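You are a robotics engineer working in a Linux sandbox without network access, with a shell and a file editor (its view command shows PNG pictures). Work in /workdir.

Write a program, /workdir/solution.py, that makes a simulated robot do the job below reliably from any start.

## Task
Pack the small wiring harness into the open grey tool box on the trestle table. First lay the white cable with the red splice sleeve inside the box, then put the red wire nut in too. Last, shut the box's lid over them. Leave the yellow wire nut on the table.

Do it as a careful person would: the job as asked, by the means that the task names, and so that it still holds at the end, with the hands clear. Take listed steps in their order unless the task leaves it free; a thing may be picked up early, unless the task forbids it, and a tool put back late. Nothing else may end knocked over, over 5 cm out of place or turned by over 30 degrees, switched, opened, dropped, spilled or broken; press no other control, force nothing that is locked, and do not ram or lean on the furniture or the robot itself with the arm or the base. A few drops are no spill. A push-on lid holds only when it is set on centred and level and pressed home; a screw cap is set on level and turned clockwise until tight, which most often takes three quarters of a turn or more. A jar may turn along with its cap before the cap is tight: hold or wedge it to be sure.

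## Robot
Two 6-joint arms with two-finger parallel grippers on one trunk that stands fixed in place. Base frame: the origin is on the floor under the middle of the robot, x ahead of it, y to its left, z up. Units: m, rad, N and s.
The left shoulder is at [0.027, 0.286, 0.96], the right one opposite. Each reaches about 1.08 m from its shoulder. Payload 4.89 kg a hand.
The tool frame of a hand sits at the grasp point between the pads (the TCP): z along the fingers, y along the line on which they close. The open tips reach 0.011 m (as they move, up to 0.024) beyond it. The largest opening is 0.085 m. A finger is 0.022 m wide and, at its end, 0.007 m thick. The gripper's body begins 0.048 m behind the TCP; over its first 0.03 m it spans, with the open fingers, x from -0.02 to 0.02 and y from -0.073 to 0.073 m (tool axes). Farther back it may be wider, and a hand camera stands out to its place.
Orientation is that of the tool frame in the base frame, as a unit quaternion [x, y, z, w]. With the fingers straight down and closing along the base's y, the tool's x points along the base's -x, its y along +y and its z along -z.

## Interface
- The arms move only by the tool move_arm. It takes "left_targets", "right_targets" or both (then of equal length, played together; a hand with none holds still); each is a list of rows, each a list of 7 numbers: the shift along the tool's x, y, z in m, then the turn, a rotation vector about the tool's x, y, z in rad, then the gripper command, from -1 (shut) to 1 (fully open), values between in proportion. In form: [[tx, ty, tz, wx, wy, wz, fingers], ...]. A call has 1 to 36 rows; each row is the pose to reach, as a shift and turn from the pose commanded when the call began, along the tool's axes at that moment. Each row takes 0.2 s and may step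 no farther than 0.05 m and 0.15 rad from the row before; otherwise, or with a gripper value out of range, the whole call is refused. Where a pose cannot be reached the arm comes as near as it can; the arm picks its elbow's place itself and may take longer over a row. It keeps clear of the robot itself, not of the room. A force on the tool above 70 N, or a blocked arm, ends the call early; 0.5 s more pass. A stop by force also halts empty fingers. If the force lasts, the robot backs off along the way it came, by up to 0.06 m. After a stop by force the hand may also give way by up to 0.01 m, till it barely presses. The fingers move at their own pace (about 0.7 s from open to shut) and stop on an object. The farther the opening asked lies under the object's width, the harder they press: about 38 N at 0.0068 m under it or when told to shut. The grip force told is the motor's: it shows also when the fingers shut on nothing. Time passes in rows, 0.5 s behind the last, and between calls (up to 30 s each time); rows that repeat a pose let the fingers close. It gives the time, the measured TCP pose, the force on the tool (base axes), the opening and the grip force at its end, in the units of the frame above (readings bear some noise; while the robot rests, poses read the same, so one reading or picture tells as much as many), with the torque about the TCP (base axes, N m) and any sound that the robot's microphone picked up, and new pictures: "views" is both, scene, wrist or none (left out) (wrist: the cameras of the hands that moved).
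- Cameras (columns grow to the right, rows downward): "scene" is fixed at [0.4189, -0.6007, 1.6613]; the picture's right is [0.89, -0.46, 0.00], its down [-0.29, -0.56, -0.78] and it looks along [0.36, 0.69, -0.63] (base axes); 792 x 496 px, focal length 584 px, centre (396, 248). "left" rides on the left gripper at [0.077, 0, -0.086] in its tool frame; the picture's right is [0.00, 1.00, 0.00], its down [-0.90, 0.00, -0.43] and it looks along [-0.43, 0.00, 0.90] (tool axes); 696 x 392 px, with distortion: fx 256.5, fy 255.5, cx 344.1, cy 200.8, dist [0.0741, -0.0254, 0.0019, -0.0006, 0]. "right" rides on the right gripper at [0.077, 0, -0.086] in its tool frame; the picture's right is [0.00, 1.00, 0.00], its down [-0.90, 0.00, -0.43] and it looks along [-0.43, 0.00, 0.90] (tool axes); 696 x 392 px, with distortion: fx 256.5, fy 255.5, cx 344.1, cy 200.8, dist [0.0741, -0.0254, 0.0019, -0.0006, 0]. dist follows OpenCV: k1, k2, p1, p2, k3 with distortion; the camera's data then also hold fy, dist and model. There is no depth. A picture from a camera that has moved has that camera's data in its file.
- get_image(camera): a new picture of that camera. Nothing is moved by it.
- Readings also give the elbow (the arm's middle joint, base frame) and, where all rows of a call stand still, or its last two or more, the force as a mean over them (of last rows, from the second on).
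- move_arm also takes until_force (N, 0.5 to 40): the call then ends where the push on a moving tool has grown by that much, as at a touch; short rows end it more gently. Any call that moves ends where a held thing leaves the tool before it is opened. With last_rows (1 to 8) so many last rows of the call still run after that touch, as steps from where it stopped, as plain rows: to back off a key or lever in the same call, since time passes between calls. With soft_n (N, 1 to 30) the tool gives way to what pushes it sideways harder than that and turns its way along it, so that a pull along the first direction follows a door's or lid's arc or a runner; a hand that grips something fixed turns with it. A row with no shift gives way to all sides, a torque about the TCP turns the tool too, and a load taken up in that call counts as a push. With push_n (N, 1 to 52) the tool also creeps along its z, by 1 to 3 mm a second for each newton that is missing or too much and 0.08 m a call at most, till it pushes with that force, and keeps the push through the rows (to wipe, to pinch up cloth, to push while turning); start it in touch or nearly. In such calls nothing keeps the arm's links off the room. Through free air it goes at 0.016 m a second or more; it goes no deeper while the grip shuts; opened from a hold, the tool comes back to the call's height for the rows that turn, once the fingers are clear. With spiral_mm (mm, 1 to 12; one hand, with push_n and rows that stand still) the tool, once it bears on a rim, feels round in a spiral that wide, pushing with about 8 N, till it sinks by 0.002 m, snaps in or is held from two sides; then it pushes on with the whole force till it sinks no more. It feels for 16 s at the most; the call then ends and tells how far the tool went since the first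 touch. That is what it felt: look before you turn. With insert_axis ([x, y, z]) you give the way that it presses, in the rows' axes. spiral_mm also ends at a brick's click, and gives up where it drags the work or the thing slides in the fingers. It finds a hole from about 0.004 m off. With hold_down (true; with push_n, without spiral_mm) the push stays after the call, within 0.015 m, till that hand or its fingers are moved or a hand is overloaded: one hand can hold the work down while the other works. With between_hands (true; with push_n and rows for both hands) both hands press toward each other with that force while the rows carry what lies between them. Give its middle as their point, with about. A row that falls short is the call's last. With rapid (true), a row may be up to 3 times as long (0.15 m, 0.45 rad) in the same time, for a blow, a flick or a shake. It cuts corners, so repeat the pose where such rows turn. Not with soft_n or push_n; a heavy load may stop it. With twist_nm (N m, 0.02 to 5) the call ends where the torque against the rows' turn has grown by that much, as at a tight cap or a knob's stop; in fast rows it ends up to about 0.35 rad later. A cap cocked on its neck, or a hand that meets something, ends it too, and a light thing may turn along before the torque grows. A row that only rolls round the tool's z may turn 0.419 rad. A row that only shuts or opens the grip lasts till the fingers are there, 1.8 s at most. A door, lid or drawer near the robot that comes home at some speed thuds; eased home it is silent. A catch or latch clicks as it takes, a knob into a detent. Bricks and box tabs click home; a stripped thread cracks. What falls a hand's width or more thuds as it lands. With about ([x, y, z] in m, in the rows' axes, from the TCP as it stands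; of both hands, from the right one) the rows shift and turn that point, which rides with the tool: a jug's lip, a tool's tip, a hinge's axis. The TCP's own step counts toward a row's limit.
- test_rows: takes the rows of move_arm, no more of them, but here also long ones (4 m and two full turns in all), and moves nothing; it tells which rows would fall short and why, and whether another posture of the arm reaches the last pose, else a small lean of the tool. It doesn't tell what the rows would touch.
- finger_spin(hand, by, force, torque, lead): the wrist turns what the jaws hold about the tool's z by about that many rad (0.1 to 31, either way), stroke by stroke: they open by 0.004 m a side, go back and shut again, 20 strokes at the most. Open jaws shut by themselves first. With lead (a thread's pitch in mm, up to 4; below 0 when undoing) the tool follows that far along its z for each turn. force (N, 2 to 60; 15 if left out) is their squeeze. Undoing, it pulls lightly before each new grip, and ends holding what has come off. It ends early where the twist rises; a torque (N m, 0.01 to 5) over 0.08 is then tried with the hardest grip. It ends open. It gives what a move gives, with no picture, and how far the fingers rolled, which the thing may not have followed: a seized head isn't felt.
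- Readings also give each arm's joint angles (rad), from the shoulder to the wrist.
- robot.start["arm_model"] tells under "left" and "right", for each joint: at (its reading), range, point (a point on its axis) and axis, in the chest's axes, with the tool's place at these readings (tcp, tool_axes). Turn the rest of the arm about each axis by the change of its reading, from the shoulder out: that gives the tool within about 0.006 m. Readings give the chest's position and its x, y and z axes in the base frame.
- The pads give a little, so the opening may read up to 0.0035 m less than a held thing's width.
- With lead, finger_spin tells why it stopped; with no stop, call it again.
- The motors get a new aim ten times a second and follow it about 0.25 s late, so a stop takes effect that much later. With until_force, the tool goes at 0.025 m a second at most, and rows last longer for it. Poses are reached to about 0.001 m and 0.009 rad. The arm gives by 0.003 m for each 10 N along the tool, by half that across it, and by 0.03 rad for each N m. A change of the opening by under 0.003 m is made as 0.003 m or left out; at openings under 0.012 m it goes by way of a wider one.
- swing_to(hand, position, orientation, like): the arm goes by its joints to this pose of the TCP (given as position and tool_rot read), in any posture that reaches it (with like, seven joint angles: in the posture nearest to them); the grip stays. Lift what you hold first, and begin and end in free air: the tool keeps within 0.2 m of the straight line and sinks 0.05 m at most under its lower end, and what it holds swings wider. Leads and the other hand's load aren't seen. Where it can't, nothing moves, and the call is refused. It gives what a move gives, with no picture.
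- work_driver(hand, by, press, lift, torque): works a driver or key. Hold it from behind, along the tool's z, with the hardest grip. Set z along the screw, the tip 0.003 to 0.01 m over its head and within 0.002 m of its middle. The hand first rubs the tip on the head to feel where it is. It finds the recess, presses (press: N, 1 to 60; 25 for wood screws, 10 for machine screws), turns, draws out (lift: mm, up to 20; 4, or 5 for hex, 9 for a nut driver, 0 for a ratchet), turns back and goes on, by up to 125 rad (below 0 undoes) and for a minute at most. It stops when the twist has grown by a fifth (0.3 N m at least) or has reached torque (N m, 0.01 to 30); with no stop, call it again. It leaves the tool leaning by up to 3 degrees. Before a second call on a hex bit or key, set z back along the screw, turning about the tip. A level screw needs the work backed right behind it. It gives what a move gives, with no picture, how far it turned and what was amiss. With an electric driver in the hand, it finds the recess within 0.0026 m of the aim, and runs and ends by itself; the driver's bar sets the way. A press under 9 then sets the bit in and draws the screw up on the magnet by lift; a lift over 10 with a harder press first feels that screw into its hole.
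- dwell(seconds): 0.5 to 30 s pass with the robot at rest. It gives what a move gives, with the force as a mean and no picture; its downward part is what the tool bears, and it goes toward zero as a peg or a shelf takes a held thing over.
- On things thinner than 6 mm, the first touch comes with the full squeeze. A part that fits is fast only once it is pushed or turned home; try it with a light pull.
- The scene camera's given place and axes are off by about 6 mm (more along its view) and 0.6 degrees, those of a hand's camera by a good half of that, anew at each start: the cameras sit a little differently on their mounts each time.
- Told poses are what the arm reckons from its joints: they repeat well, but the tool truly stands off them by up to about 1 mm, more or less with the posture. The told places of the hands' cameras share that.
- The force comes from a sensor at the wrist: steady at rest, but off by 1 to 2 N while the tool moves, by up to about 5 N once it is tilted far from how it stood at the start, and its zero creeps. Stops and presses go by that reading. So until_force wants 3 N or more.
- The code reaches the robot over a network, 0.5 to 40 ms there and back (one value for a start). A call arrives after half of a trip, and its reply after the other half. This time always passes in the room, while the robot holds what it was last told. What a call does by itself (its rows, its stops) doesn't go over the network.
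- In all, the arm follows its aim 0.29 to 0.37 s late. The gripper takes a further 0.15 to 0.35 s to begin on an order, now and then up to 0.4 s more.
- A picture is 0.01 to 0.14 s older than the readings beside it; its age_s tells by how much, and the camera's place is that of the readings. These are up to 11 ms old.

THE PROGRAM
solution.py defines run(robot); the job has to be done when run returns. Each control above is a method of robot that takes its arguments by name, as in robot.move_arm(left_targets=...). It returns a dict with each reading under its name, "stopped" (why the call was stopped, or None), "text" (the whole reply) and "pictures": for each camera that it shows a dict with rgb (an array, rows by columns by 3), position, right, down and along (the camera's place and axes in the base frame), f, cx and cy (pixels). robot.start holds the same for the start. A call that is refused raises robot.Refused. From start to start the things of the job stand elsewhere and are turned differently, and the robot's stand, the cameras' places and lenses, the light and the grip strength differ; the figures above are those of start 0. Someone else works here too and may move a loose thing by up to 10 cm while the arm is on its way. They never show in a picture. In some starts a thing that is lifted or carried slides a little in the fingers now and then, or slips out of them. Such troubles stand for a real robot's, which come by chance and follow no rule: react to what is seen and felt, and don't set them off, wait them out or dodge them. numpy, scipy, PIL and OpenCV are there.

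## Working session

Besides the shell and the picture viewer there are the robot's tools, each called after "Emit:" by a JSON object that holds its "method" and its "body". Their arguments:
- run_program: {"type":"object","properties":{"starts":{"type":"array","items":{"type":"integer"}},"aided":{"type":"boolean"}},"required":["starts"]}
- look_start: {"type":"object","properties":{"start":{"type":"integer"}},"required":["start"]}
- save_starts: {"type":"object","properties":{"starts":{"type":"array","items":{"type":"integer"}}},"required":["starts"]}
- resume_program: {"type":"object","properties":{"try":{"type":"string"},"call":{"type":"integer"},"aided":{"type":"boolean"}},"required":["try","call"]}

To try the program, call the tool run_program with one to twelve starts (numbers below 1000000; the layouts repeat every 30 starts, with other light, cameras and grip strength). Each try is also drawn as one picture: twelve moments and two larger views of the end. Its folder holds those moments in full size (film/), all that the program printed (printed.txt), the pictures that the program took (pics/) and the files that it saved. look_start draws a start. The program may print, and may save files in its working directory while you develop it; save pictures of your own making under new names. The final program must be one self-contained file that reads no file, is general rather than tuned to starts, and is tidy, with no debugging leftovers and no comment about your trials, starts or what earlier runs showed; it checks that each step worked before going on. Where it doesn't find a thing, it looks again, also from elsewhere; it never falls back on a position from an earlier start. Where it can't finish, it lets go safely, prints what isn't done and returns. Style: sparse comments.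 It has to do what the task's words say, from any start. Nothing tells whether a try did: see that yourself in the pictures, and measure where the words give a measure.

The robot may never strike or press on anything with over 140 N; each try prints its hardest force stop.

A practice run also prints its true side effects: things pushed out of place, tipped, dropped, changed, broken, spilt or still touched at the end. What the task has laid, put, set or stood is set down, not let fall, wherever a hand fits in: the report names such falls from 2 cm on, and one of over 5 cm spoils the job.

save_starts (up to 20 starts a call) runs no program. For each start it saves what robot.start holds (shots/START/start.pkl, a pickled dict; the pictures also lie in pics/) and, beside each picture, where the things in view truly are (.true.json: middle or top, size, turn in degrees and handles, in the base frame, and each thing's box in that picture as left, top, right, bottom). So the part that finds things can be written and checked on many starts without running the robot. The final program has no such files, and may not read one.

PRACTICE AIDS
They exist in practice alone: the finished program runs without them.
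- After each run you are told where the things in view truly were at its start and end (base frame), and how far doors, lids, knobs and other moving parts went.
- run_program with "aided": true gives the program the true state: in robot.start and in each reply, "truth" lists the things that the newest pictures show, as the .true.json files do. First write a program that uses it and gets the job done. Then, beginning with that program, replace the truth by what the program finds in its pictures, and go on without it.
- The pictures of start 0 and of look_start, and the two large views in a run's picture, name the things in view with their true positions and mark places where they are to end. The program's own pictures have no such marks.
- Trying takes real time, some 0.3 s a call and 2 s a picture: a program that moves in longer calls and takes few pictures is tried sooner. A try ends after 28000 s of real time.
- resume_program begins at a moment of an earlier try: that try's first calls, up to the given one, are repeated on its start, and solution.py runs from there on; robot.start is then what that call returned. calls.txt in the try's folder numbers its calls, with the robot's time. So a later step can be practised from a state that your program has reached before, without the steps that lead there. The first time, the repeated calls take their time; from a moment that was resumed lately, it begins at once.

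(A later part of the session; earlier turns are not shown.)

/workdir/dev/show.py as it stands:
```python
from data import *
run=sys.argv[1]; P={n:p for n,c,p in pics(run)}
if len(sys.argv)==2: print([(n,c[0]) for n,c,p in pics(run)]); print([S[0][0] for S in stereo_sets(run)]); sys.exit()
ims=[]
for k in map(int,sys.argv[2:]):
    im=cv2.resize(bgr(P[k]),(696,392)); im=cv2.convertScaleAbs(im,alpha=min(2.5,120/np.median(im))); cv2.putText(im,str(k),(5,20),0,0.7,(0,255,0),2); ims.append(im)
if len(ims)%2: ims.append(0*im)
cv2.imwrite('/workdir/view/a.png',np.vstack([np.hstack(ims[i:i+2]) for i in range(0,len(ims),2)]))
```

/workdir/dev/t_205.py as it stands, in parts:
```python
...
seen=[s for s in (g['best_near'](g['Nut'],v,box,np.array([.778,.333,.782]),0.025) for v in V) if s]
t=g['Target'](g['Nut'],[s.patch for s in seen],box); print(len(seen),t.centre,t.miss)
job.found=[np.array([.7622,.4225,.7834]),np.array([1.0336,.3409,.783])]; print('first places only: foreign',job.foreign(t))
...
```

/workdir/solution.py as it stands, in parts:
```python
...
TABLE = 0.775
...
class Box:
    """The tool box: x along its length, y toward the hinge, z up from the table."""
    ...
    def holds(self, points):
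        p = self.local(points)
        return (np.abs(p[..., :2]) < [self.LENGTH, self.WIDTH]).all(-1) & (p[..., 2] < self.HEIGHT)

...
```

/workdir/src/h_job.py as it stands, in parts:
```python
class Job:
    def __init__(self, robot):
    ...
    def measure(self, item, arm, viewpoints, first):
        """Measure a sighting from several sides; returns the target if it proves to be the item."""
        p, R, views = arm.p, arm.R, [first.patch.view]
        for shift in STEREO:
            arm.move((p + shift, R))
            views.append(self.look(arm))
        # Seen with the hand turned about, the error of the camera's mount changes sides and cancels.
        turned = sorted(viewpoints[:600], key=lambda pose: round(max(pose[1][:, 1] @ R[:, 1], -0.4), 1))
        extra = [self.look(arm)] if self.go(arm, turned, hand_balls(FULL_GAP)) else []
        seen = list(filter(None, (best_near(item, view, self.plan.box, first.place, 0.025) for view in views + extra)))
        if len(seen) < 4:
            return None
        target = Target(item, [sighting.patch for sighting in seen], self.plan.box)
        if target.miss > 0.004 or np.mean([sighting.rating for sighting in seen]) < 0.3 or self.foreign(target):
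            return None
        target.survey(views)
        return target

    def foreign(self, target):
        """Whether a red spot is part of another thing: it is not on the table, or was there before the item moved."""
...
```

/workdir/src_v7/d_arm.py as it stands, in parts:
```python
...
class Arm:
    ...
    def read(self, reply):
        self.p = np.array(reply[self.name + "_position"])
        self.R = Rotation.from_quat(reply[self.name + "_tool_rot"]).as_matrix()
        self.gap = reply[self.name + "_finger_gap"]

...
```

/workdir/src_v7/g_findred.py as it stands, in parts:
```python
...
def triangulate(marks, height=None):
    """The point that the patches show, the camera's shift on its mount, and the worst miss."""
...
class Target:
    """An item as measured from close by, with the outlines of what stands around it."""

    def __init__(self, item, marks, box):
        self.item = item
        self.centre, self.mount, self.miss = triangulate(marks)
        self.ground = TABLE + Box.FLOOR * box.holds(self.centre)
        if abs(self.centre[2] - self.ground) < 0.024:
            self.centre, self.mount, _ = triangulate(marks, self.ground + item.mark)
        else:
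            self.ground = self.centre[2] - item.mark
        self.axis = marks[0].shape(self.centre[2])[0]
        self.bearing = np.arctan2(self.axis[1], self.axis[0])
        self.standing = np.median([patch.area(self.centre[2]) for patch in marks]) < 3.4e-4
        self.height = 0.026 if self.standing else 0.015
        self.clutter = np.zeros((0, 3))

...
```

```bash
cd /workdir && python3 - <<'EOF'
def rep(f,a,b):
    s=open(f).read(); assert s.count(a)==1,(f,a); open(f,'w').write(s.replace(a,b))
rep('src/g_findred.py','''    def __init__(self, item, marks, box):
        self.item = item
        self.centre, self.mount, self.miss = triangulate(marks)
        self.ground = TABLE + Box.FLOOR * box.holds(self.centre)
        if abs(self.centre[2] - self.ground) < 0.024:
''','''    def __init__(self, item, seen, box):
        marks = [sighting.patch for sighting in seen]
        self.item, self.rating = item, np.mean([sighting.rating for sighting in seen])
        self.centre, self.mount, self.miss = triangulate(marks)
        self.ground = TABLE + Box.FLOOR * box.holds(self.centre)
        # A nut with its wide end up shows its red at its full height.
        if abs(self.centre[2] - self.ground) < (0.036 if item is Nut and self.rating > 0.8 else 0.024):
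''')
rep('src/h_job.py','''        target = Target(item, [sighting.patch for sighting in seen], self.plan.box)
        if target.miss > 0.004 or np.mean([sighting.rating for sighting in seen]) < 0.3 or self.foreign(target):
''','''        target = Target(item, seen, self.plan.box)
        if target.miss > 0.004 or target.rating < 0.3 or self.foreign(target):
''')
rep('dev/t_205.py',"[s.patch for s in seen],box","seen,box")
EOF
(cd dev && python3 t_205.py); grep -n "Target" dev/trace.py dev/hook3.py; ./build.sh final && md5sum solution.py && cp -r src src_v8 && python3 -m pyflakes solution.py; cat src/d_arm.py src/f_findbox.py
```

```text
6 [0.777 0.333 0.785] 0.00047271906772975304
first places only: foreign True
all places: foreign False
dev/trace.py:49:_wrap(Target, 'shows_in', lambda r, *a: r)
1343 solution.py
fb3a71102ba3d50d69d8943beb67fc8b  solution.py
def tip_reach(gap):
    """How far the finger tips stand beyond the TCP."""
    return 0.011 + 0.013 * np.sqrt(max(0.0, 1 - (gap / FULL_GAP) ** 2))


def lowest_tip(R, gap):
    """How far the lowest corner of the finger tips lies under the TCP."""
    return np.abs(R[..., 2, :]) @ [0.011, gap / 2 + 0.007, tip_reach(0)]


def finger_tips(p, R, gap):
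    middle = p + tip_reach(gap) * R[..., 2]
    return np.stack([middle + s * gap / 2 * R[..., 1] for s in (-1, 1)], -2)


def hand_balls(gap):
    """Balls (x, y, z, radius) in the tool frame that cover the hand."""
    tip, half = tip_reach(gap), gap / 2
    balls = []
    for s in (-1, 1):
        for x in (-0.007, 0.007):
            balls += [(x, s * (half + 0.0035), tip - 0.0045, 0.0045), (x, s * (half + 0.0035), tip - 0.013, 0.0045),
                      (x * 0.7, s * (half + 0.007), tip - 0.024, 0.007), (x * 0.7, s * (half + 0.008), tip - 0.036, 0.008)]
        balls += [(0, s * (half + 0.012), tip - 0.048, 0.015)]
    for s in (-1, 1):
        balls += [(0, s * (0.034 + 0.55 * half), tip - 0.066, 0.017), (0, s * (0.046 + 0.2 * half), -0.076, 0.021),
                  (0, s * (0.5 * half + 0.008), tip - 0.072, 0.021), (0, s * 0.034, -0.088, 0.022)]
    balls += [(0, 0, -0.1, 0.04), (0, 0, -0.125, 0.044), (-0.042, 0, -0.11, 0.031)]
    balls += [(0.083, 0, -0.097, 0.028), (0.055, 0, -0.12, 0.018)]
    balls += [(0, 0, z, 0.046) for z in (-0.16, -0.195, -0.23, -0.262)]
    return np.array(balls)


class Arm:
    """One arm: its kinematics, and its moves along paths of poses."""

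    def __init__(self, robot, name):
        self.robot, self.name = robot, name
        model, chest = robot.start["arm_model"][name], np.array(robot.start["chest position"])
        points, axes = np.array(model["point"]) + chest, np.array(model["axis"])
        self.side = 1.0 if name == "left" else -1.0
        self.base = np.array([points[0, 0], points[0, 1], points[1, 2]])
        self.upper = np.linalg.norm(np.cross(points[3] - points[1], axes[1]))
        self.fore = np.linalg.norm(np.cross(points[4] - points[3], axes[1]))
        self.offset = abs((points[5] - points[0]) @ axes[1])
        self.link = abs((points[6] - points[5]) @ axes[5])
        self.length = abs((model["tcp"] + chest - points[5]) @ axes[6])
        self.limits = np.delete(np.array(model["range"]), 2, 0)
        self.opening = FULL_GAP
        self.read(robot.start)

    def read(self, reply):
        self.p = np.array(reply[self.name + "_position"])
        self.R = Rotation.from_quat(reply[self.name + "_tool_rot"]).as_matrix()
        self.gap = reply[self.name + "_finger_gap"]

    def wrist(self, p, z):
        """The wrist's centre, the arm's bearing, the elbow's axis and the fifth joint's axis."""
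        centre = p - self.length * z
        d = centre - self.base
        aside = np.arcsin(np.minimum(self.offset / np.hypot(d[..., 0], d[..., 1]), 1))
        bearing = np.arctan2(d[..., 1], d[..., 0]) + self.side * aside
        across = heading(bearing + np.pi / 2)
        return centre, bearing, across, unit(np.cross(z, across))

    def solve(self, p, R):
        """Joint angles for poses, and the places of the elbow, the forearm's end and the wrist."""
        z, y = R[..., 2], R[..., 1]
        centre, bearing, across, fifth = self.wrist(p, z)
        ahead, knee = heading(bearing), centre - self.link * fifth
        r, h = dot(knee - self.base, ahead), knee[..., 2] - self.base[2]
        cosine = (r * r + h * h - self.upper ** 2 - self.fore ** 2) / (2 * self.upper * self.fore)
        bend = np.arccos(np.clip(cosine, -1, 1))
        lift = np.arctan2(r, h) - np.arctan2(self.fore * np.sin(bend), self.upper + self.fore * np.cos(bend))
        pitch = (np.arctan2(fifth[..., 2], dot(fifth, ahead)) + lift + bend + 1.4) % (2 * np.pi) - 1.4
        swing = np.arccos(np.clip(-self.side * dot(z, across), -1, 1))
        zero = np.cross(fifth, z)
        roll = self.side * np.arctan2(-dot(np.cross(zero, y), z), dot(zero, y))
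        joints = np.stack([-self.side * bearing, lift, bend, pitch, swing, roll], -1)
        elbow = self.base + self.upper * (np.sin(lift)[..., None] * ahead + np.cos(lift)[..., None] * UP)
        return joints, (elbow, knee + self.side * self.offset * across, knee, centre)

    def reaches(self, p, R):
        joints = self.solve(p, R)[0]
        inside = (joints > self.limits[:, 0] + 0.06) & (joints < self.limits[:, 1] - 0.06)
        return inside.all(-1) & (joints[..., 2] > 0.25) & (np.sin(joints[..., 4]) > 0.35)

    def balls(self, p, R, hand):
        """Centres and radii of balls that cover the hand, the wrist and the forearm."""
        elbow, end, knee, centre = self.solve(p, R)[1]
        links = [(elbow, end, 0, 1, 10), (end, knee, -0.25, 1.15, 7), (knee, centre, -0.2, 0.5, 3)]
        centres = [a + t * (b - a) for a, b, *shares in links for t in np.linspace(*shares)]
        held = p[..., None, :] + hand[:, :3] @ np.swapaxes(R, -1, -2)
        return np.concatenate([held, np.stack(centres, -2)], -2), np.r_[hand[:, 3], np.full(len(centres), 0.052)]

    def sprawl(self, p, R):
        """How far to a side the arm stands out."""
        centres, radii = self.balls(p, R, np.array([[0, 0, 0, 0.05], [*CAMERA, 0.04]]))
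        return (np.abs(centres[..., 1]) + radii).max(-1)

    def between(self, start, end, shares):
        """Poses on a straight line; the last joint turns evenly, so it never passes its stop."""
        (p0, R0), (p1, R1), t = start, end, np.asarray(shares)[:, None]
        p, z = p0 + t * (p1 - p0), unit(R0[:, 2] + t * (R1[:, 2] - R0[:, 2]))
        roll0, roll1 = self.solve(p0, R0)[0][5], self.solve(p1, R1)[0][5]
        roll = self.side * (roll0 + t * (roll1 - roll0))
        zero = np.cross(self.wrist(p, z)[3], z)
        y = zero * np.cos(roll) - np.cross(z, zero) * np.sin(roll)
        return p, np.stack([np.cross(y, z), y, z], -1)

    def trace(self, poses, step, ease=False):
        """Poses along a path, at most `step` metres and three times as many radians apart."""
        places, turns = [], []
        for start, end in zip(poses, poses[1:]):
            R = self.between(start, end, np.linspace(0, 1, 9))[1]
            angle = 8 * Rotation.from_matrix(np.swapaxes(R[:-1], 1, 2) @ R[1:]).magnitude().max()
            count = int(max(np.linalg.norm(end[0] - start[0]), angle / 3) / step) + 1
            steps = np.r_[0.2, 0.6, np.ones(count - 1), 0.6, 0.2] if ease and count > 1 else np.ones(count)
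            p, R = self.between(start, end, np.cumsum(steps) / steps.sum())
            places.append(p)
            turns.append(R)
        return np.concatenate(places), np.concatenate(turns)

    def send(self, rows, **options):
        fingers = 2 * self.opening / FULL_GAP - 1
        rows = [[*map(float, row), float(fingers)] for row in rows]
        reply = self.robot.move_arm(**{self.name + "_targets": rows}, views="none", **options)
        self.read(reply)
        return reply["stopped"]

    def move(self, *poses, step=0.04, ease=True, **options):
        """Follow the poses from where the hand is; returns why it stopped short, if it did."""
        places, turns = self.trace([(self.p, self.R), *poses], step, ease)
        for part in np.array_split(np.arange(len(places)), (len(places) + 35) // 36):
            shifts = (places[part] - self.p) @ self.R
            rolls = Rotation.from_matrix(self.R.T @ turns[part]).as_rotvec()
            stopped = self.send(np.hstack([shifts, rolls]), **options)
            if stopped:
                return stopped
        return None

    def shift(self, vector, **options):
        return self.move((self.p + vector, self.R), **options)

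    def grip(self, opening):
        self.opening = opening
        return self.send(np.zeros((5, 6)))


def box_outline(spacing):
    """Points on the box's edges in its own frame, and the edges' directions there."""
    edges, on_lid = [], []
    for x, y, z in ((Box.LENGTH, Box.WIDTH, Box.HEIGHT), (Box.LENGTH - 0.003, Box.WIDTH - 0.003, 0.002)):
        edges += [((0.015 - x, s * y, z), (x - 0.015, s * y, z)) for s in (-1, 1)]
        edges += [((s * x, 0.015 - y, z), (s * x, y - 0.015, z)) for s in (-1, 1)]
    top = np.array([Box.LENGTH, Box.LID_REACH, Box.LID_DEPTH]) - 0.003
    for x, r, d in ((Box.LENGTH + 0.001, Box.LID_REACH, 0), top):
        on_lid += [((0.02 - x, r, d), (x - 0.02, r, d))]
        on_lid += [((s * x, 0.02, d), (s * x, r - 0.02, d)) for s in (-1, 1)]
    edges += list(Box.HINGE + np.array(on_lid) @ Box.lid_axes(Box.OPEN).T)
    points, directions = [], []
    for a, b in np.array(edges):
        count = int(np.linalg.norm(b - a) / spacing) + 1
        points.append(np.linspace(a, b, count))
        directions.append(np.tile(unit(b - a), (count, 1)))
    return np.concatenate(points), np.concatenate(directions)


def edge_support(view, points, directions, sigma):
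    """From 0 to 1: how well the picture shows an edge along each direction at each point."""
    pixels = view.project(points)
    along = unit(view.project(points + 0.002 * directions) - pixels)
    maps = pixels.reshape(-1, pixels.shape[-2], 2).astype(np.float32)
    products = cv2.remap(view.edges(sigma), maps, None, cv2.INTER_LINEAR)
    xx, xy, yy = np.moveaxis(products.reshape(*pixels.shape[:-1], 3), -1, 0)
    c, s = along[..., 0], along[..., 1]
    lengthwise = np.sqrt(np.maximum(c * c * xx + 2 * c * s * xy + s * s * yy, 0))
    strength = np.maximum(np.sqrt(np.maximum(xx + yy - lengthwise ** 2, 0)) - 2 * lengthwise, 0)
    return strength / (strength + 0.04)


def box_score(views, box, poses, sigma):
    """Support for the visible edges of both the body and the lid, at several poses near the box's own."""
    points, directions = box_outline(0.01)
    parts = np.column_stack([points[:, 2] <= Box.HEIGHT, points[:, 2] > Box.HEIGHT])
    turns = np.swapaxes(turn(np.outer(poses[:, 2], UP)), 1, 2)
    origins = np.column_stack([poses[:, :2], np.full(len(poses), TABLE)])[:, None]
    totals, counts = np.full((len(poses), 2), 1.0), 10.0
    for view in views:
        seen = view.sees(box.world(points)) & ~box.hides(box.world(points), view.eye)
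        if seen.any():
            totals += edge_support(view, origins + points[seen] @ turns, directions[seen] @ turns, sigma) @ parts[seen]
            counts = counts + parts[seen].sum(0)
    return np.sqrt((totals / counts).prod(1))


def fit_box(views, box):
    """Move the box's outline onto the edges in the pictures; returns it with its score."""
    steps = np.column_stack(grid(*[(0, -1, 1)] * 3)) * [1, 1, 5]
    for size, sigma in ((0.008, 3.0), (0.004, 2.0), (0.002, 1.0), (0.0007, 1.0)):
        for _ in range(6):
            poses = box.pose + size * steps
            scores = box_score(views, box, poses, sigma)
            box = Box(*poses[scores.argmax()])
            if scores.argmax() == 0:
                break
    return box, float(scores.max())


def mean_fit(views, box):
    """Average the fits to single pictures, so that the cameras' errors cancel."""
    box = fit_box(views, box)[0]
    points = box.world(box_outline(0.01)[0])
    poses, weights = [], []
    for view in views:
        own, score = fit_box([view], box)
        poses.append(own.pose if own.apart(box) < 0.025 else box.pose)
        weights.append(1 + (score * (view.sees(points) & ~box.hides(points, view.eye)).sum()) ** 2)
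    return Box(*np.average(poses, 0, weights))


def search_box(views, middle=(0.8, 0), span=(0.48, 0.78), cell=0.01, pad=32):
    """Try the outline of the rim and the lid all over a region, then fit the best places."""
    xs, ys = (np.arange(m - s - pad * cell, m + s + pad * cell, cell) for m, s in zip(middle, span))
    points, directions = box_outline(0.02)
    high_and_level = (points[:, 2] > 0.05) & (np.abs(directions[:, 2]) < 0.1)
    points, directions = points[high_and_level], directions[high_and_level]
    levels = np.round(points[:, 2] / 0.005).astype(int)
    fine = np.stack(np.meshgrid(*[np.arange(2 * len(a)) * cell / 2 + a[0] - cell / 4 for a in (xs, ys)], indexing="ij"), -1)
    maps = {}
    for level, bearing in itertools.product(set(levels), range(18)):
        places = np.dstack([fine, np.full(fine.shape[:2], TABLE + 0.005 * level)])
        support = 0
        for view in views:
            seen = edge_support(view, places, heading(np.radians(10 * bearing)), 2.0) * view.sees(places)
            support = support + seen.reshape(len(xs), 2, len(ys), 2).max((1, 3))
        maps[level, bearing] = support.astype(np.float32)
    yaws = np.radians(np.arange(0, 360, 3))
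    scores = np.zeros((len(yaws), len(xs) - 2 * pad, len(ys) - 2 * pad), np.float32)
    for score, yaw in zip(scores, yaws):
        axes = turn([0, 0, yaw])
        for point, direction, level in zip(points @ axes.T, directions @ axes.T, levels):
            i, j = np.round(point[:2] / cell).astype(int) + pad
            bearing = round(np.degrees(np.arctan2(direction[1], direction[0])) / 10) % 18
            score += maps[level, bearing][i:i + score.shape[0], j:j + score.shape[1]]
    peaks = np.argwhere(scores == ndimage.maximum_filter(scores, 5, mode=("wrap", "nearest", "nearest")))
    peaks = peaks[np.argsort(-scores[tuple(peaks.T)])[:15]]
    fits = [fit_box(views, Box(xs[i + pad], ys[j + pad], yaws[k])) for k, i, j in peaks]
    return sorted(fits, key=lambda fit: -fit[1])
python3.13: No module named pyflakes
```

Emit:
{"method": "run_program", "body": {"starts": [287,288,289,290,291,292,293,294], "aided": false}}

```text
start 287: the program ran to its end; ended at 321 s after 125 calls; force stops 0; side effects: none; picture: runs/043_start287/film.png
truly, at the start (base frame, m): sleeved cable splice middle [0.641, 0.108, 0.78], turned -37.0 degrees; tool box middle [0.677, -0.261, 0.836], turned 89.0 degrees; wire nut middle [0.974, 0.116, 0.788], turned 152.0 degrees; tool box lid middle [0.502, -0.258, 0.992], turned to 105.0 degrees (shut 0.0, open 105.0)
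truly, at the end (base frame, m): sleeved cable splice middle [0.662, -0.257, 0.784], turned -121.0 degrees; tool box middle [0.678, -0.261, 0.836], turned 89.0 degrees; wire nut middle [0.691, -0.335, 0.792], turned 24.0 degrees; tool box lid middle [0.679, -0.261, 0.942], turned to -0.0 degrees (shut 0.0, open 105.0)
truly, parts that move: tool box lid turns from 0 (shut) to 105 (open) degrees: 105 at the start, -0 to 105 on the way, -0 at the end; screw gun chuck turns from 0 (shut) to 360 (open) degrees: -0 at the start, -0 to -0 on the way, -0 at the end; screw gun direction switch slides from 0 (shut) to 8 (open) mm: 0 at the start, 0 to 0 on the way, 0 at the end; screw gun trigger slides from 0 (shut) to 8 (open) mm: -0 at the start, -0 to -0 on the way, -0 at the end; third cleat screw slides from 0 (shut) to 16 (open) mm: -0 at the start, -0 to -0 on the way, -0 at the end; second cleat screw slides from 0 (shut) to 10 (open) mm: 0 at the start, 0 to 0 on the way, 0 at the end; first cleat screw slides from 0 (shut) to 10 (open) mm: 0 at the start, 0 to 0 on the way, 0 at the end; table charger switch turns from 0 (shut) to 52 (open) degrees: -0 at the start, -0 to -0 on the way, -0 at the end

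start 288: the program ran to its end; ended at 335 s after 147 calls; force stops 0; side effects: none; picture: runs/043_start288/film.png
truly, at the start (base frame, m): sleeved cable splice middle [0.745, 0.273, 0.78], turned 107.0 degrees; tool box middle [0.74, -0.2, 0.836], turned -90.0 degrees; wire nut middle [0.888, 0.21, 0.788], turned 96.0 degrees; tool box lid middle [0.915, -0.2, 0.992], turned to 105.0 degrees (shut 0.0, open 105.0)
truly, at the end (base frame, m): sleeved cable splice middle [0.739, -0.125, 0.785], turned 60.0 degrees; tool box middle [0.739, -0.2, 0.836], turned -90.0 degrees; wire nut middle [0.754, -0.249, 0.792], turned 3.0 degrees; tool box lid middle [0.738, -0.2, 0.942], turned to -0.0 degrees (shut 0.0, open 105.0)
truly, parts that move: tool box lid turns from 0 (shut) to 105 (open) degrees: 105 at the start, -0 to 105 on the way, -0 at the end; screw gun chuck turns from 0 (shut) to 360 (open) degrees: -0 at the start, -0 to -0 on the way, -0 at the end; third cleat screw slides from 0 (shut) to 16 (open) mm: -0 at the start, -0 to -0 on the way, -0 at the end; second cleat screw slides from 0 (shut) to 10 (open) mm: 0 at the start, 0 to 0 on the way, 0 at the end; first cleat screw slides from 0 (shut) to 10 (open) mm: 0 at the start, 0 to 0 on the way, 0 at the end; screw gun direction switch slides from 0 (shut) to 8 (open) mm: 0 at the start, 0 to 0 on the way, 0 at the end; screw gun trigger slides from 0 (shut) to 8 (open) mm: -0 at the start, -0 to -0 on the way, -0 at the end; pack five release button turns from 0 (shut) to 12 (open) degrees: -0 at the start, -0 to -0 on the way, -0 at the end

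start 289: the program ran to its end; ended at 205 s after 82 calls; force stops 0; side effects: none; picture: runs/043_start289/film.png
truly, at the start (base frame, m): sleeved cable splice middle [0.63, 0.319, 0.78], turned 30.0 degrees; tool box middle [0.686, -0.113, 0.836], turned 86.0 degrees; wire nut middle [0.823, 0.208, 0.788], turned -100.0 degrees; tool box lid middle [0.512, -0.101, 0.992], turned to 105.0 degrees (shut 0.0, open 105.0)
truly, at the end (base frame, m): sleeved cable splice middle [0.672, -0.04, 0.784], turned 57.0 degrees; tool box middle [0.686, -0.113, 0.836], turned 86.0 degrees; wire nut middle [0.645, -0.139, 0.792], turned -166.0 degrees; tool box lid middle [0.687, -0.113, 0.942], turned to -0.0 degrees (shut 0.0, open 105.0)
truly, parts that move: tool box lid turns from 0 (shut) to 105 (open) degrees: 105 at the start, -0 to 105 on the way, -0 at the end; screw gun chuck turns from 0 (shut) to 360 (open) degrees: -0 at the start, -0 to -0 on the way, -0 at the end; screw gun direction switch slides from 0 (shut) to 8 (open) mm: 0 at the start, 0 to 0 on the way, 0 at the end; screw gun trigger slides from 0 (shut) to 8 (open) mm: -0 at the start, -0 to -0 on the way, -0 at the end; third cleat screw slides from 0 (shut) to 16 (open) mm: -0 at the start, -0 to -0 on the way, -0 at the end; pack five release button turns from 0 (shut) to 12 (open) degrees: -0 at the start, -0 to -0 on the way, -0 at the end; table charger switch turns from 0 (shut) to 52 (open) degrees: -0 at the start, -0 to -0 on the way, -0 at the end; second cleat screw slides from 0 (shut) to 10 (open) mm: 0 at the start, 0 to 0 on the way, 0 at the end

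start 290: the program ran to its end; ended at 207 s after 83 calls; force stops 0; side effects: none; picture: runs/043_start290/film.png
truly, at the start (base frame, m): sleeved cable splice middle [0.421, -0.016, 0.78], turned 77.0 degrees; tool box middle [0.892, 0.022, 0.836], turned -170.0 degrees; wire nut middle [0.53, 0.311, 0.788], turned 137.0 degrees; tool box lid middle [0.922, -0.15, 0.992], turned to 105.0 degrees (shut 0.0, open 105.0)
truly, at the end (base frame, m): sleeved cable splice middle [0.818, 0.01, 0.784], turned 40.0 degrees; tool box middle [0.892, 0.023, 0.836], turned -170.0 degrees; wire nut middle [0.944, 0.05, 0.792], turned -178.0 degrees; tool box lid middle [0.892, 0.024, 0.942], turned to -0.0 degrees (shut 0.0, open 105.0); screw box middle [0.51, 0.48, 0.872], turned 20.0 degrees
truly, parts that move: tool box lid turns from 0 (shut) to 105 (open) degrees: 105 at the start, -0 to 105 on the way, -0 at the end; screw gun chuck turns from 0 (shut) to 360 (open) degrees: -0 at the start, -0 to -0 on the way, -0 at the end; second cleat screw slides from 0 (shut) to 10 (open) mm: 0 at the start, 0 to 0 on the way, 0 at the end; first cleat screw slides from 0 (shut) to 10 (open) mm: 0 at the start, 0 to 0 on the way, 0 at the end; third cleat screw slides from 0 (shut) to 16 (open) mm: -0 at the start, -0 to -0 on the way, -0 at the end; screw gun direction switch slides from 0 (shut) to 8 (open) mm: 0 at the start, 0 to 0 on the way, 0 at the end; screw gun trigger slides from 0 (shut) to 8 (open) mm: -0 at the start, -0 to -0 on the way, -0 at the end; table charger switch turns from 0 (shut) to 52 (open) degrees: -0 at the start, -0 to -0 on the way, -0 at the end

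start 291: the program ran to its end; ended at 270 s after 106 calls; force stops 0; side effects: none; picture: runs/043_start291/film.png
truly, at the start (base frame, m): sleeved cable splice middle [0.452, -0.062, 0.78], turned -50.0 degrees; tool box middle [0.861, -0.032, 0.836], turned 5.0 degrees; wire nut middle [0.501, 0.143, 0.788], turned 64.0 degrees; tool box lid middle [0.845, 0.142, 0.992], turned to 105.0 degrees (shut 0.0, open 105.0)
truly, at the end (base frame, m): tool box middle [0.861, -0.032, 0.836], turned 5.0 degrees; tool box lid middle [0.861, -0.033, 0.942], turned to -0.0 degrees (shut 0.0, open 105.0); mesh tape roll middle [0.34, 0.48, 0.851], turned 90.0 degrees
truly, parts that move: tool box lid turns from 0 (shut) to 105 (open) degrees: 105 at the start, -0 to 105 on the way, -0 at the end; screw gun chuck turns from 0 (shut) to 360 (open) degrees: -0 at the start, -0 to -0 on the way, -0 at the end; second cleat screw slides from 0 (shut) to 10 (open) mm: 0 at the start, 0 to 0 on the way, 0 at the end; first cleat screw slides from 0 (shut) to 10 (open) mm: 0 at the start, 0 to 0 on the way, 0 at the end; third cleat screw slides from 0 (shut) to 16 (open) mm: -0 at the start, -0 to -0 on the way, -0 at the end; screw gun direction switch slides from 0 (shut) to 8 (open) mm: 0 at the start, 0 to 0 on the way, 0 at the end; screw gun trigger slides from 0 (shut) to 8 (open) mm: -0 at the start, -0 to -0 on the way, -0 at the end; table charger switch turns from 0 (shut) to 52 (open) degrees: -0 at the start, -0 to -0 on the way, -0 at the end

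start 292: the program ran to its end; ended at 227 s after 84 calls; force stops 0; side effects: none; picture: runs/043_start292/film.png
truly, at the start (base frame, m): sleeved cable splice middle [0.641, 0.314, 0.78], turned -156.0 degrees; tool box middle [0.69, -0.15, 0.836], turned -90.0 degrees; wire nut middle [0.964, 0.166, 0.788], turned 84.0 degrees; tool box lid middle [0.865, -0.15, 0.992], turned to 105.0 degrees (shut 0.0, open 105.0)
truly, at the end (base frame, m): sleeved cable splice middle [0.69, -0.1, 0.784], turned 121.0 degrees; tool box middle [0.689, -0.15, 0.836], turned -90.0 degrees; wire nut middle [0.69, -0.226, 0.792], turned 2.0 degrees; tool box lid middle [0.688, -0.15, 0.942], turned to -0.0 degrees (shut 0.0, open 105.0)
truly, parts that move: tool box lid turns from 0 (shut) to 105 (open) degrees: 105 at the start, -0 to 105 on the way, -0 at the end; screw gun chuck turns from 0 (shut) to 360 (open) degrees: -0 at the start, -0 to -0 on the way, -0 at the end; screw gun trigger slides from 0 (shut) to 8 (open) mm: -0 at the start, -0 to -0 on the way, -0 at the end; third cleat screw slides from 0 (shut) to 16 (open) mm: -0 at the start, -0 to -0 on the way, -0 at the end; pack six release button turns from 0 (shut) to 12 (open) degrees: -0 at the start, -0 to -0 on the way, -0 at the end; table charger switch turns from 0 (shut) to 52 (open) degrees: -0 at the start, -0 to -0 on the way, -0 at the end; second cleat screw slides from 0 (shut) to 10 (open) mm: 0 at the start, 0 to 0 on the way, 0 at the end; first cleat screw slides from 0 (shut) to 10 (open) mm: 0 at the start, 0 to 0 on the way, 0 at the end

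start 293: the program ran to its end; ended at 246 s after 103 calls; force stops 0; side effects: none; picture: runs/043_start293/film.png
truly, at the start (base frame, m): sleeved cable splice middle [0.7, 0.359, 0.78], turned 100.0 degrees; tool box middle [0.74, -0.15, 0.836], turned -90.0 degrees; wire nut middle [1.038, 0.303, 0.788], turned 3.0 degrees; tool box lid middle [0.915, -0.15, 0.992], turned to 105.0 degrees (shut 0.0, open 105.0)
truly, at the end (base frame, m): sleeved cable splice middle [0.738, -0.097, 0.784], turned 60.0 degrees; tool box middle [0.74, -0.15, 0.836], turned -90.0 degrees; wire nut middle [0.738, -0.225, 0.792], turned -83.0 degrees; tool box lid middle [0.739, -0.15, 0.942], turned to -0.0 degrees (shut 0.0, open 105.0)
truly, parts that move: tool box lid turns from 0 (shut) to 105 (open) degrees: 105 at the start, -0 to 105 on the way, -0 at the end; screw gun chuck turns from 0 (shut) to 360 (open) degrees: -0 at the start, -0 to -0 on the way, -0 at the end; screw gun direction switch slides from 0 (shut) to 8 (open) mm: 0 at the start, 0 to 0 on the way, 0 at the end; screw gun trigger slides from 0 (shut) to 8 (open) mm: -0 at the start, -0 to -0 on the way, -0 at the end; second cleat screw slides from 0 (shut) to 10 (open) mm: 0 at the start, 0 to 0 on the way, 0 at the end; third cleat screw slides from 0 (shut) to 16 (open) mm: -0 at the start, -0 to -0 on the way, -0 at the end; first cleat screw slides from 0 (shut) to 10 (open) mm: 0 at the start, 0 to 0 on the way, 0 at the end; pack five release button turns from 0 (shut) to 12 (open) degrees: -0 at the start, -0 to -0 on the way, -0 at the end

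start 294: the program ran to its end; ended at 218 s after 84 calls; force stops 0; side effects: none; picture: runs/043_start294/film.png
truly, at the start (base frame, m): sleeved cable splice middle [0.711, 0.023, 0.78], turned -48.0 degrees; tool box middle [0.667, -0.342, 0.836], turned -96.0 degrees; wire nut middle [0.967, 0.183, 0.788], turned -76.0 degrees; tool box lid middle [0.841, -0.36, 0.992], turned to 105.0 degrees (shut 0.0, open 105.0)
truly, at the end (base frame, m): sleeved cable splice middle [0.687, -0.293, 0.784], turned -65.0 degrees; tool box middle [0.667, -0.342, 0.836], turned -96.0 degrees; wire nut middle [0.654, -0.348, 0.792], turned -149.0 degrees; tool box lid middle [0.666, -0.342, 0.942], turned to -0.0 degrees (shut 0.0, open 105.0)
truly, parts that move: tool box lid turns from 0 (shut) to 105 (open) degrees: 105 at the start, -0 to 105 on the way, -0 at the end; screw gun direction switch slides from 0 (shut) to 8 (open) mm: 0 at the start, 0 to 0 on the way, 0 at the end; screw gun chuck turns from 0 (shut) to 360 (open) degrees: -0 at the start, -0 to -0 on the way, -0 at the end; screw gun trigger slides from 0 (shut) to 8 (open) mm: -0 at the start, -0 to -0 on the way, -0 at the end; pack five release button turns from 0 (shut) to 12 (open) degrees: -0 at the start, -0 to -0 on the way, -0 at the end; second cleat screw slides from 0 (shut) to 10 (open) mm: 0 at the start, 0 to 0 on the way, 0 at the end; third cleat screw slides from 0 (shut) to 16 (open) mm: -0 at the start, -0 to -0 on the way, -0 at the end; first cleat screw slides from 0 (shut) to 10 (open) mm: 0 at the start, 0 to 0 on the way, 0 at the end
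```

View /workdir/runs/043_start291/film.png

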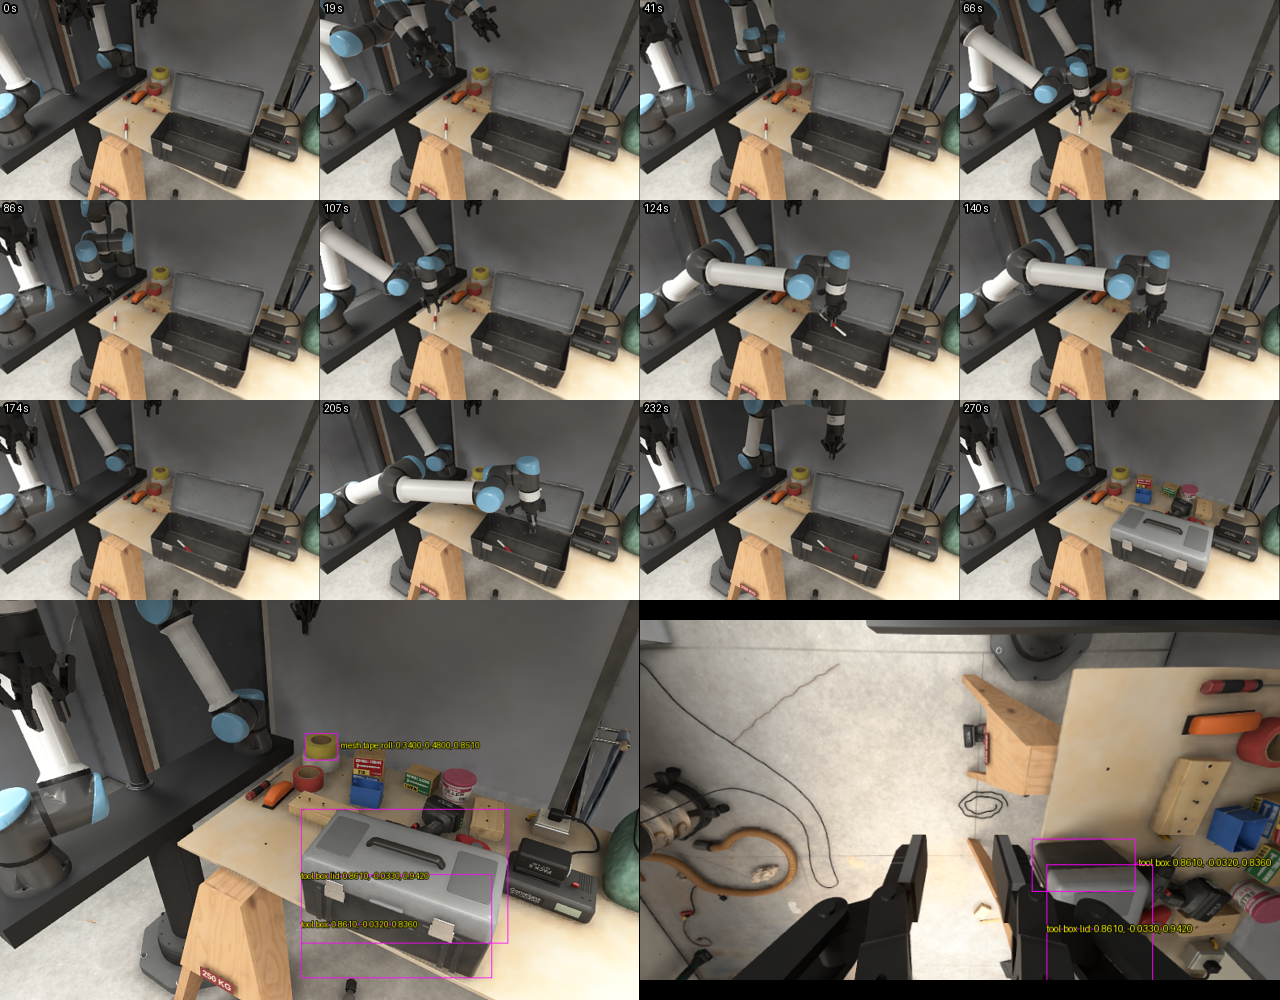

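```bash
cd /workdir && md5sum solution.py runs/043_*/solution.py && for d in runs/043_*; do echo "$d: $(cat $d/printed.txt | head -3)"; done; cd dev && python3 show.py 043_start291; head -c 1500 ../runs/043_start287/calls.txt; echo; head -c 1500 ../runs/043_start287/log.txt
```

```text
fb3a71102ba3d50d69d8943beb67fc8b  solution.py
fb3a71102ba3d50d69d8943beb67fc8b  runs/043_start287/solution.py
fb3a71102ba3d50d69d8943beb67fc8b  runs/043_start288/solution.py
fb3a71102ba3d50d69d8943beb67fc8b  runs/043_start289/solution.py
fb3a71102ba3d50d69d8943beb67fc8b  runs/043_start290/solution.py
fb3a71102ba3d50d69d8943beb67fc8b  runs/043_start291/solution.py
fb3a71102ba3d50d69d8943beb67fc8b  runs/043_start292/solution.py
fb3a71102ba3d50d69d8943beb67fc8b  runs/043_start293/solution.py
fb3a71102ba3d50d69d8943beb67fc8b  runs/043_start294/solution.py
runs/043_start287: 
runs/043_start288: 
runs/043_start289: 
runs/043_start290: 
runs/043_start291: 
runs/043_start292: 
runs/043_start293: 
runs/043_start294: 
[(0, 'l'), (0, 'r'), (0, 's'), (2, 'l'), (5, 'r'), (8, 'l'), (11, 'r'), (12, 's'), (16, 'l'), (18, 'l'), (21, 'l'), (23, 'l'), (25, 'l'), (28, 'l'), (34, 'r'), (39, 'l'), (42, 'l'), (44, 'l'), (46, 'l'), (48, 'l'), (51, 'l'), (54, 'l'), (60, 'r'), (63, 'r'), (71, 'r'), (72, 's'), (79, 'r'), (83, 'l'), (85, 'l'), (87, 'l'), (89, 'l'), (91, 'l'), (94, 'l'), (100, 'r'), (103, 'r'), (111, 'r'), (112, 's'), (118, 'r'), (122, 'l'), (123, 's')]
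[16, 42, 83]
1 2.9 s move_arm
2 2.9 s get_image
3 5.3 s move_arm
4 5.3 s get_image
5 12.2 s move_arm
6 12.2 s get_image
7 19.0 s move_arm
8 19.0 s get_image
9 19.1 s get_image
10 34.7 s move_arm
11 37.3 s move_arm
12 37.3 s get_image
13 39.0 s move_arm
14 39.0 s get_image
15 40.6 s move_arm
16 40.6 s get_image
17 42.3 s move_arm
18 42.3 s get_image
19 43.9 s move_arm
20 43.9 s get_image
21 48.8 s move_arm
22 48.8 s get_image
23 54.0 s move_arm
24 59.9 s move_arm
25 59.9 s get_image
26 62.2 s move_arm
27 64.4 s move_arm
28 64.4 s get_image
29 66.5 s move_arm
30 67.3 s move_arm
31 69.8 s move_arm
32 72.6 s move_arm
33 77.5 s move_arm
34 77.5 s get_image
35 77.5 s get_image
36 86.0 s move_arm
37 88.2 s move_arm
38 90.5 s move_arm
39 93.5 s move_arm
40 93.5 s get_image
41 98.5 s move_arm
42 103.2 s move_arm
43 103.2 s get_image
44 104.8 s move_arm
45 104.8 s get_image
46 106.5 s move_arm
47 106.5 s get_image
48 108.1 s move_arm
49 108.1 s get_image
50 109.8 s move_arm
51 109.8 s get_image
52 114.5 s move_arm
53 119.0 s move_arm
54 119.0 s get_image
55 132.9 s move_arm
56 137.6 s move_arm
57 143.1 s move_arm
58 143.1 s get_image
59 145.6 s move_arm
60 148.0 s move_arm
61 148.0 s get_image
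62 151.0 s move_arm
63 153.2 s move_arm
64 153.2 s get_image
65 155.1 s move_arm
66 155.1 s get_image
67 156.7 s move_arm
68 156.7 s get_image
69 158.4 s move_arm
70 158.4 s get_image
71 160.1 s move_arm
72 160.1 s get_image
73 161.7 s move_arm
74 161.7 s get_image
75 166.4 s move_arm
76 170.8 s move_arm
77 1head: cannot open '../runs/043_start287/log.txt' for reading: No such file or directory
```

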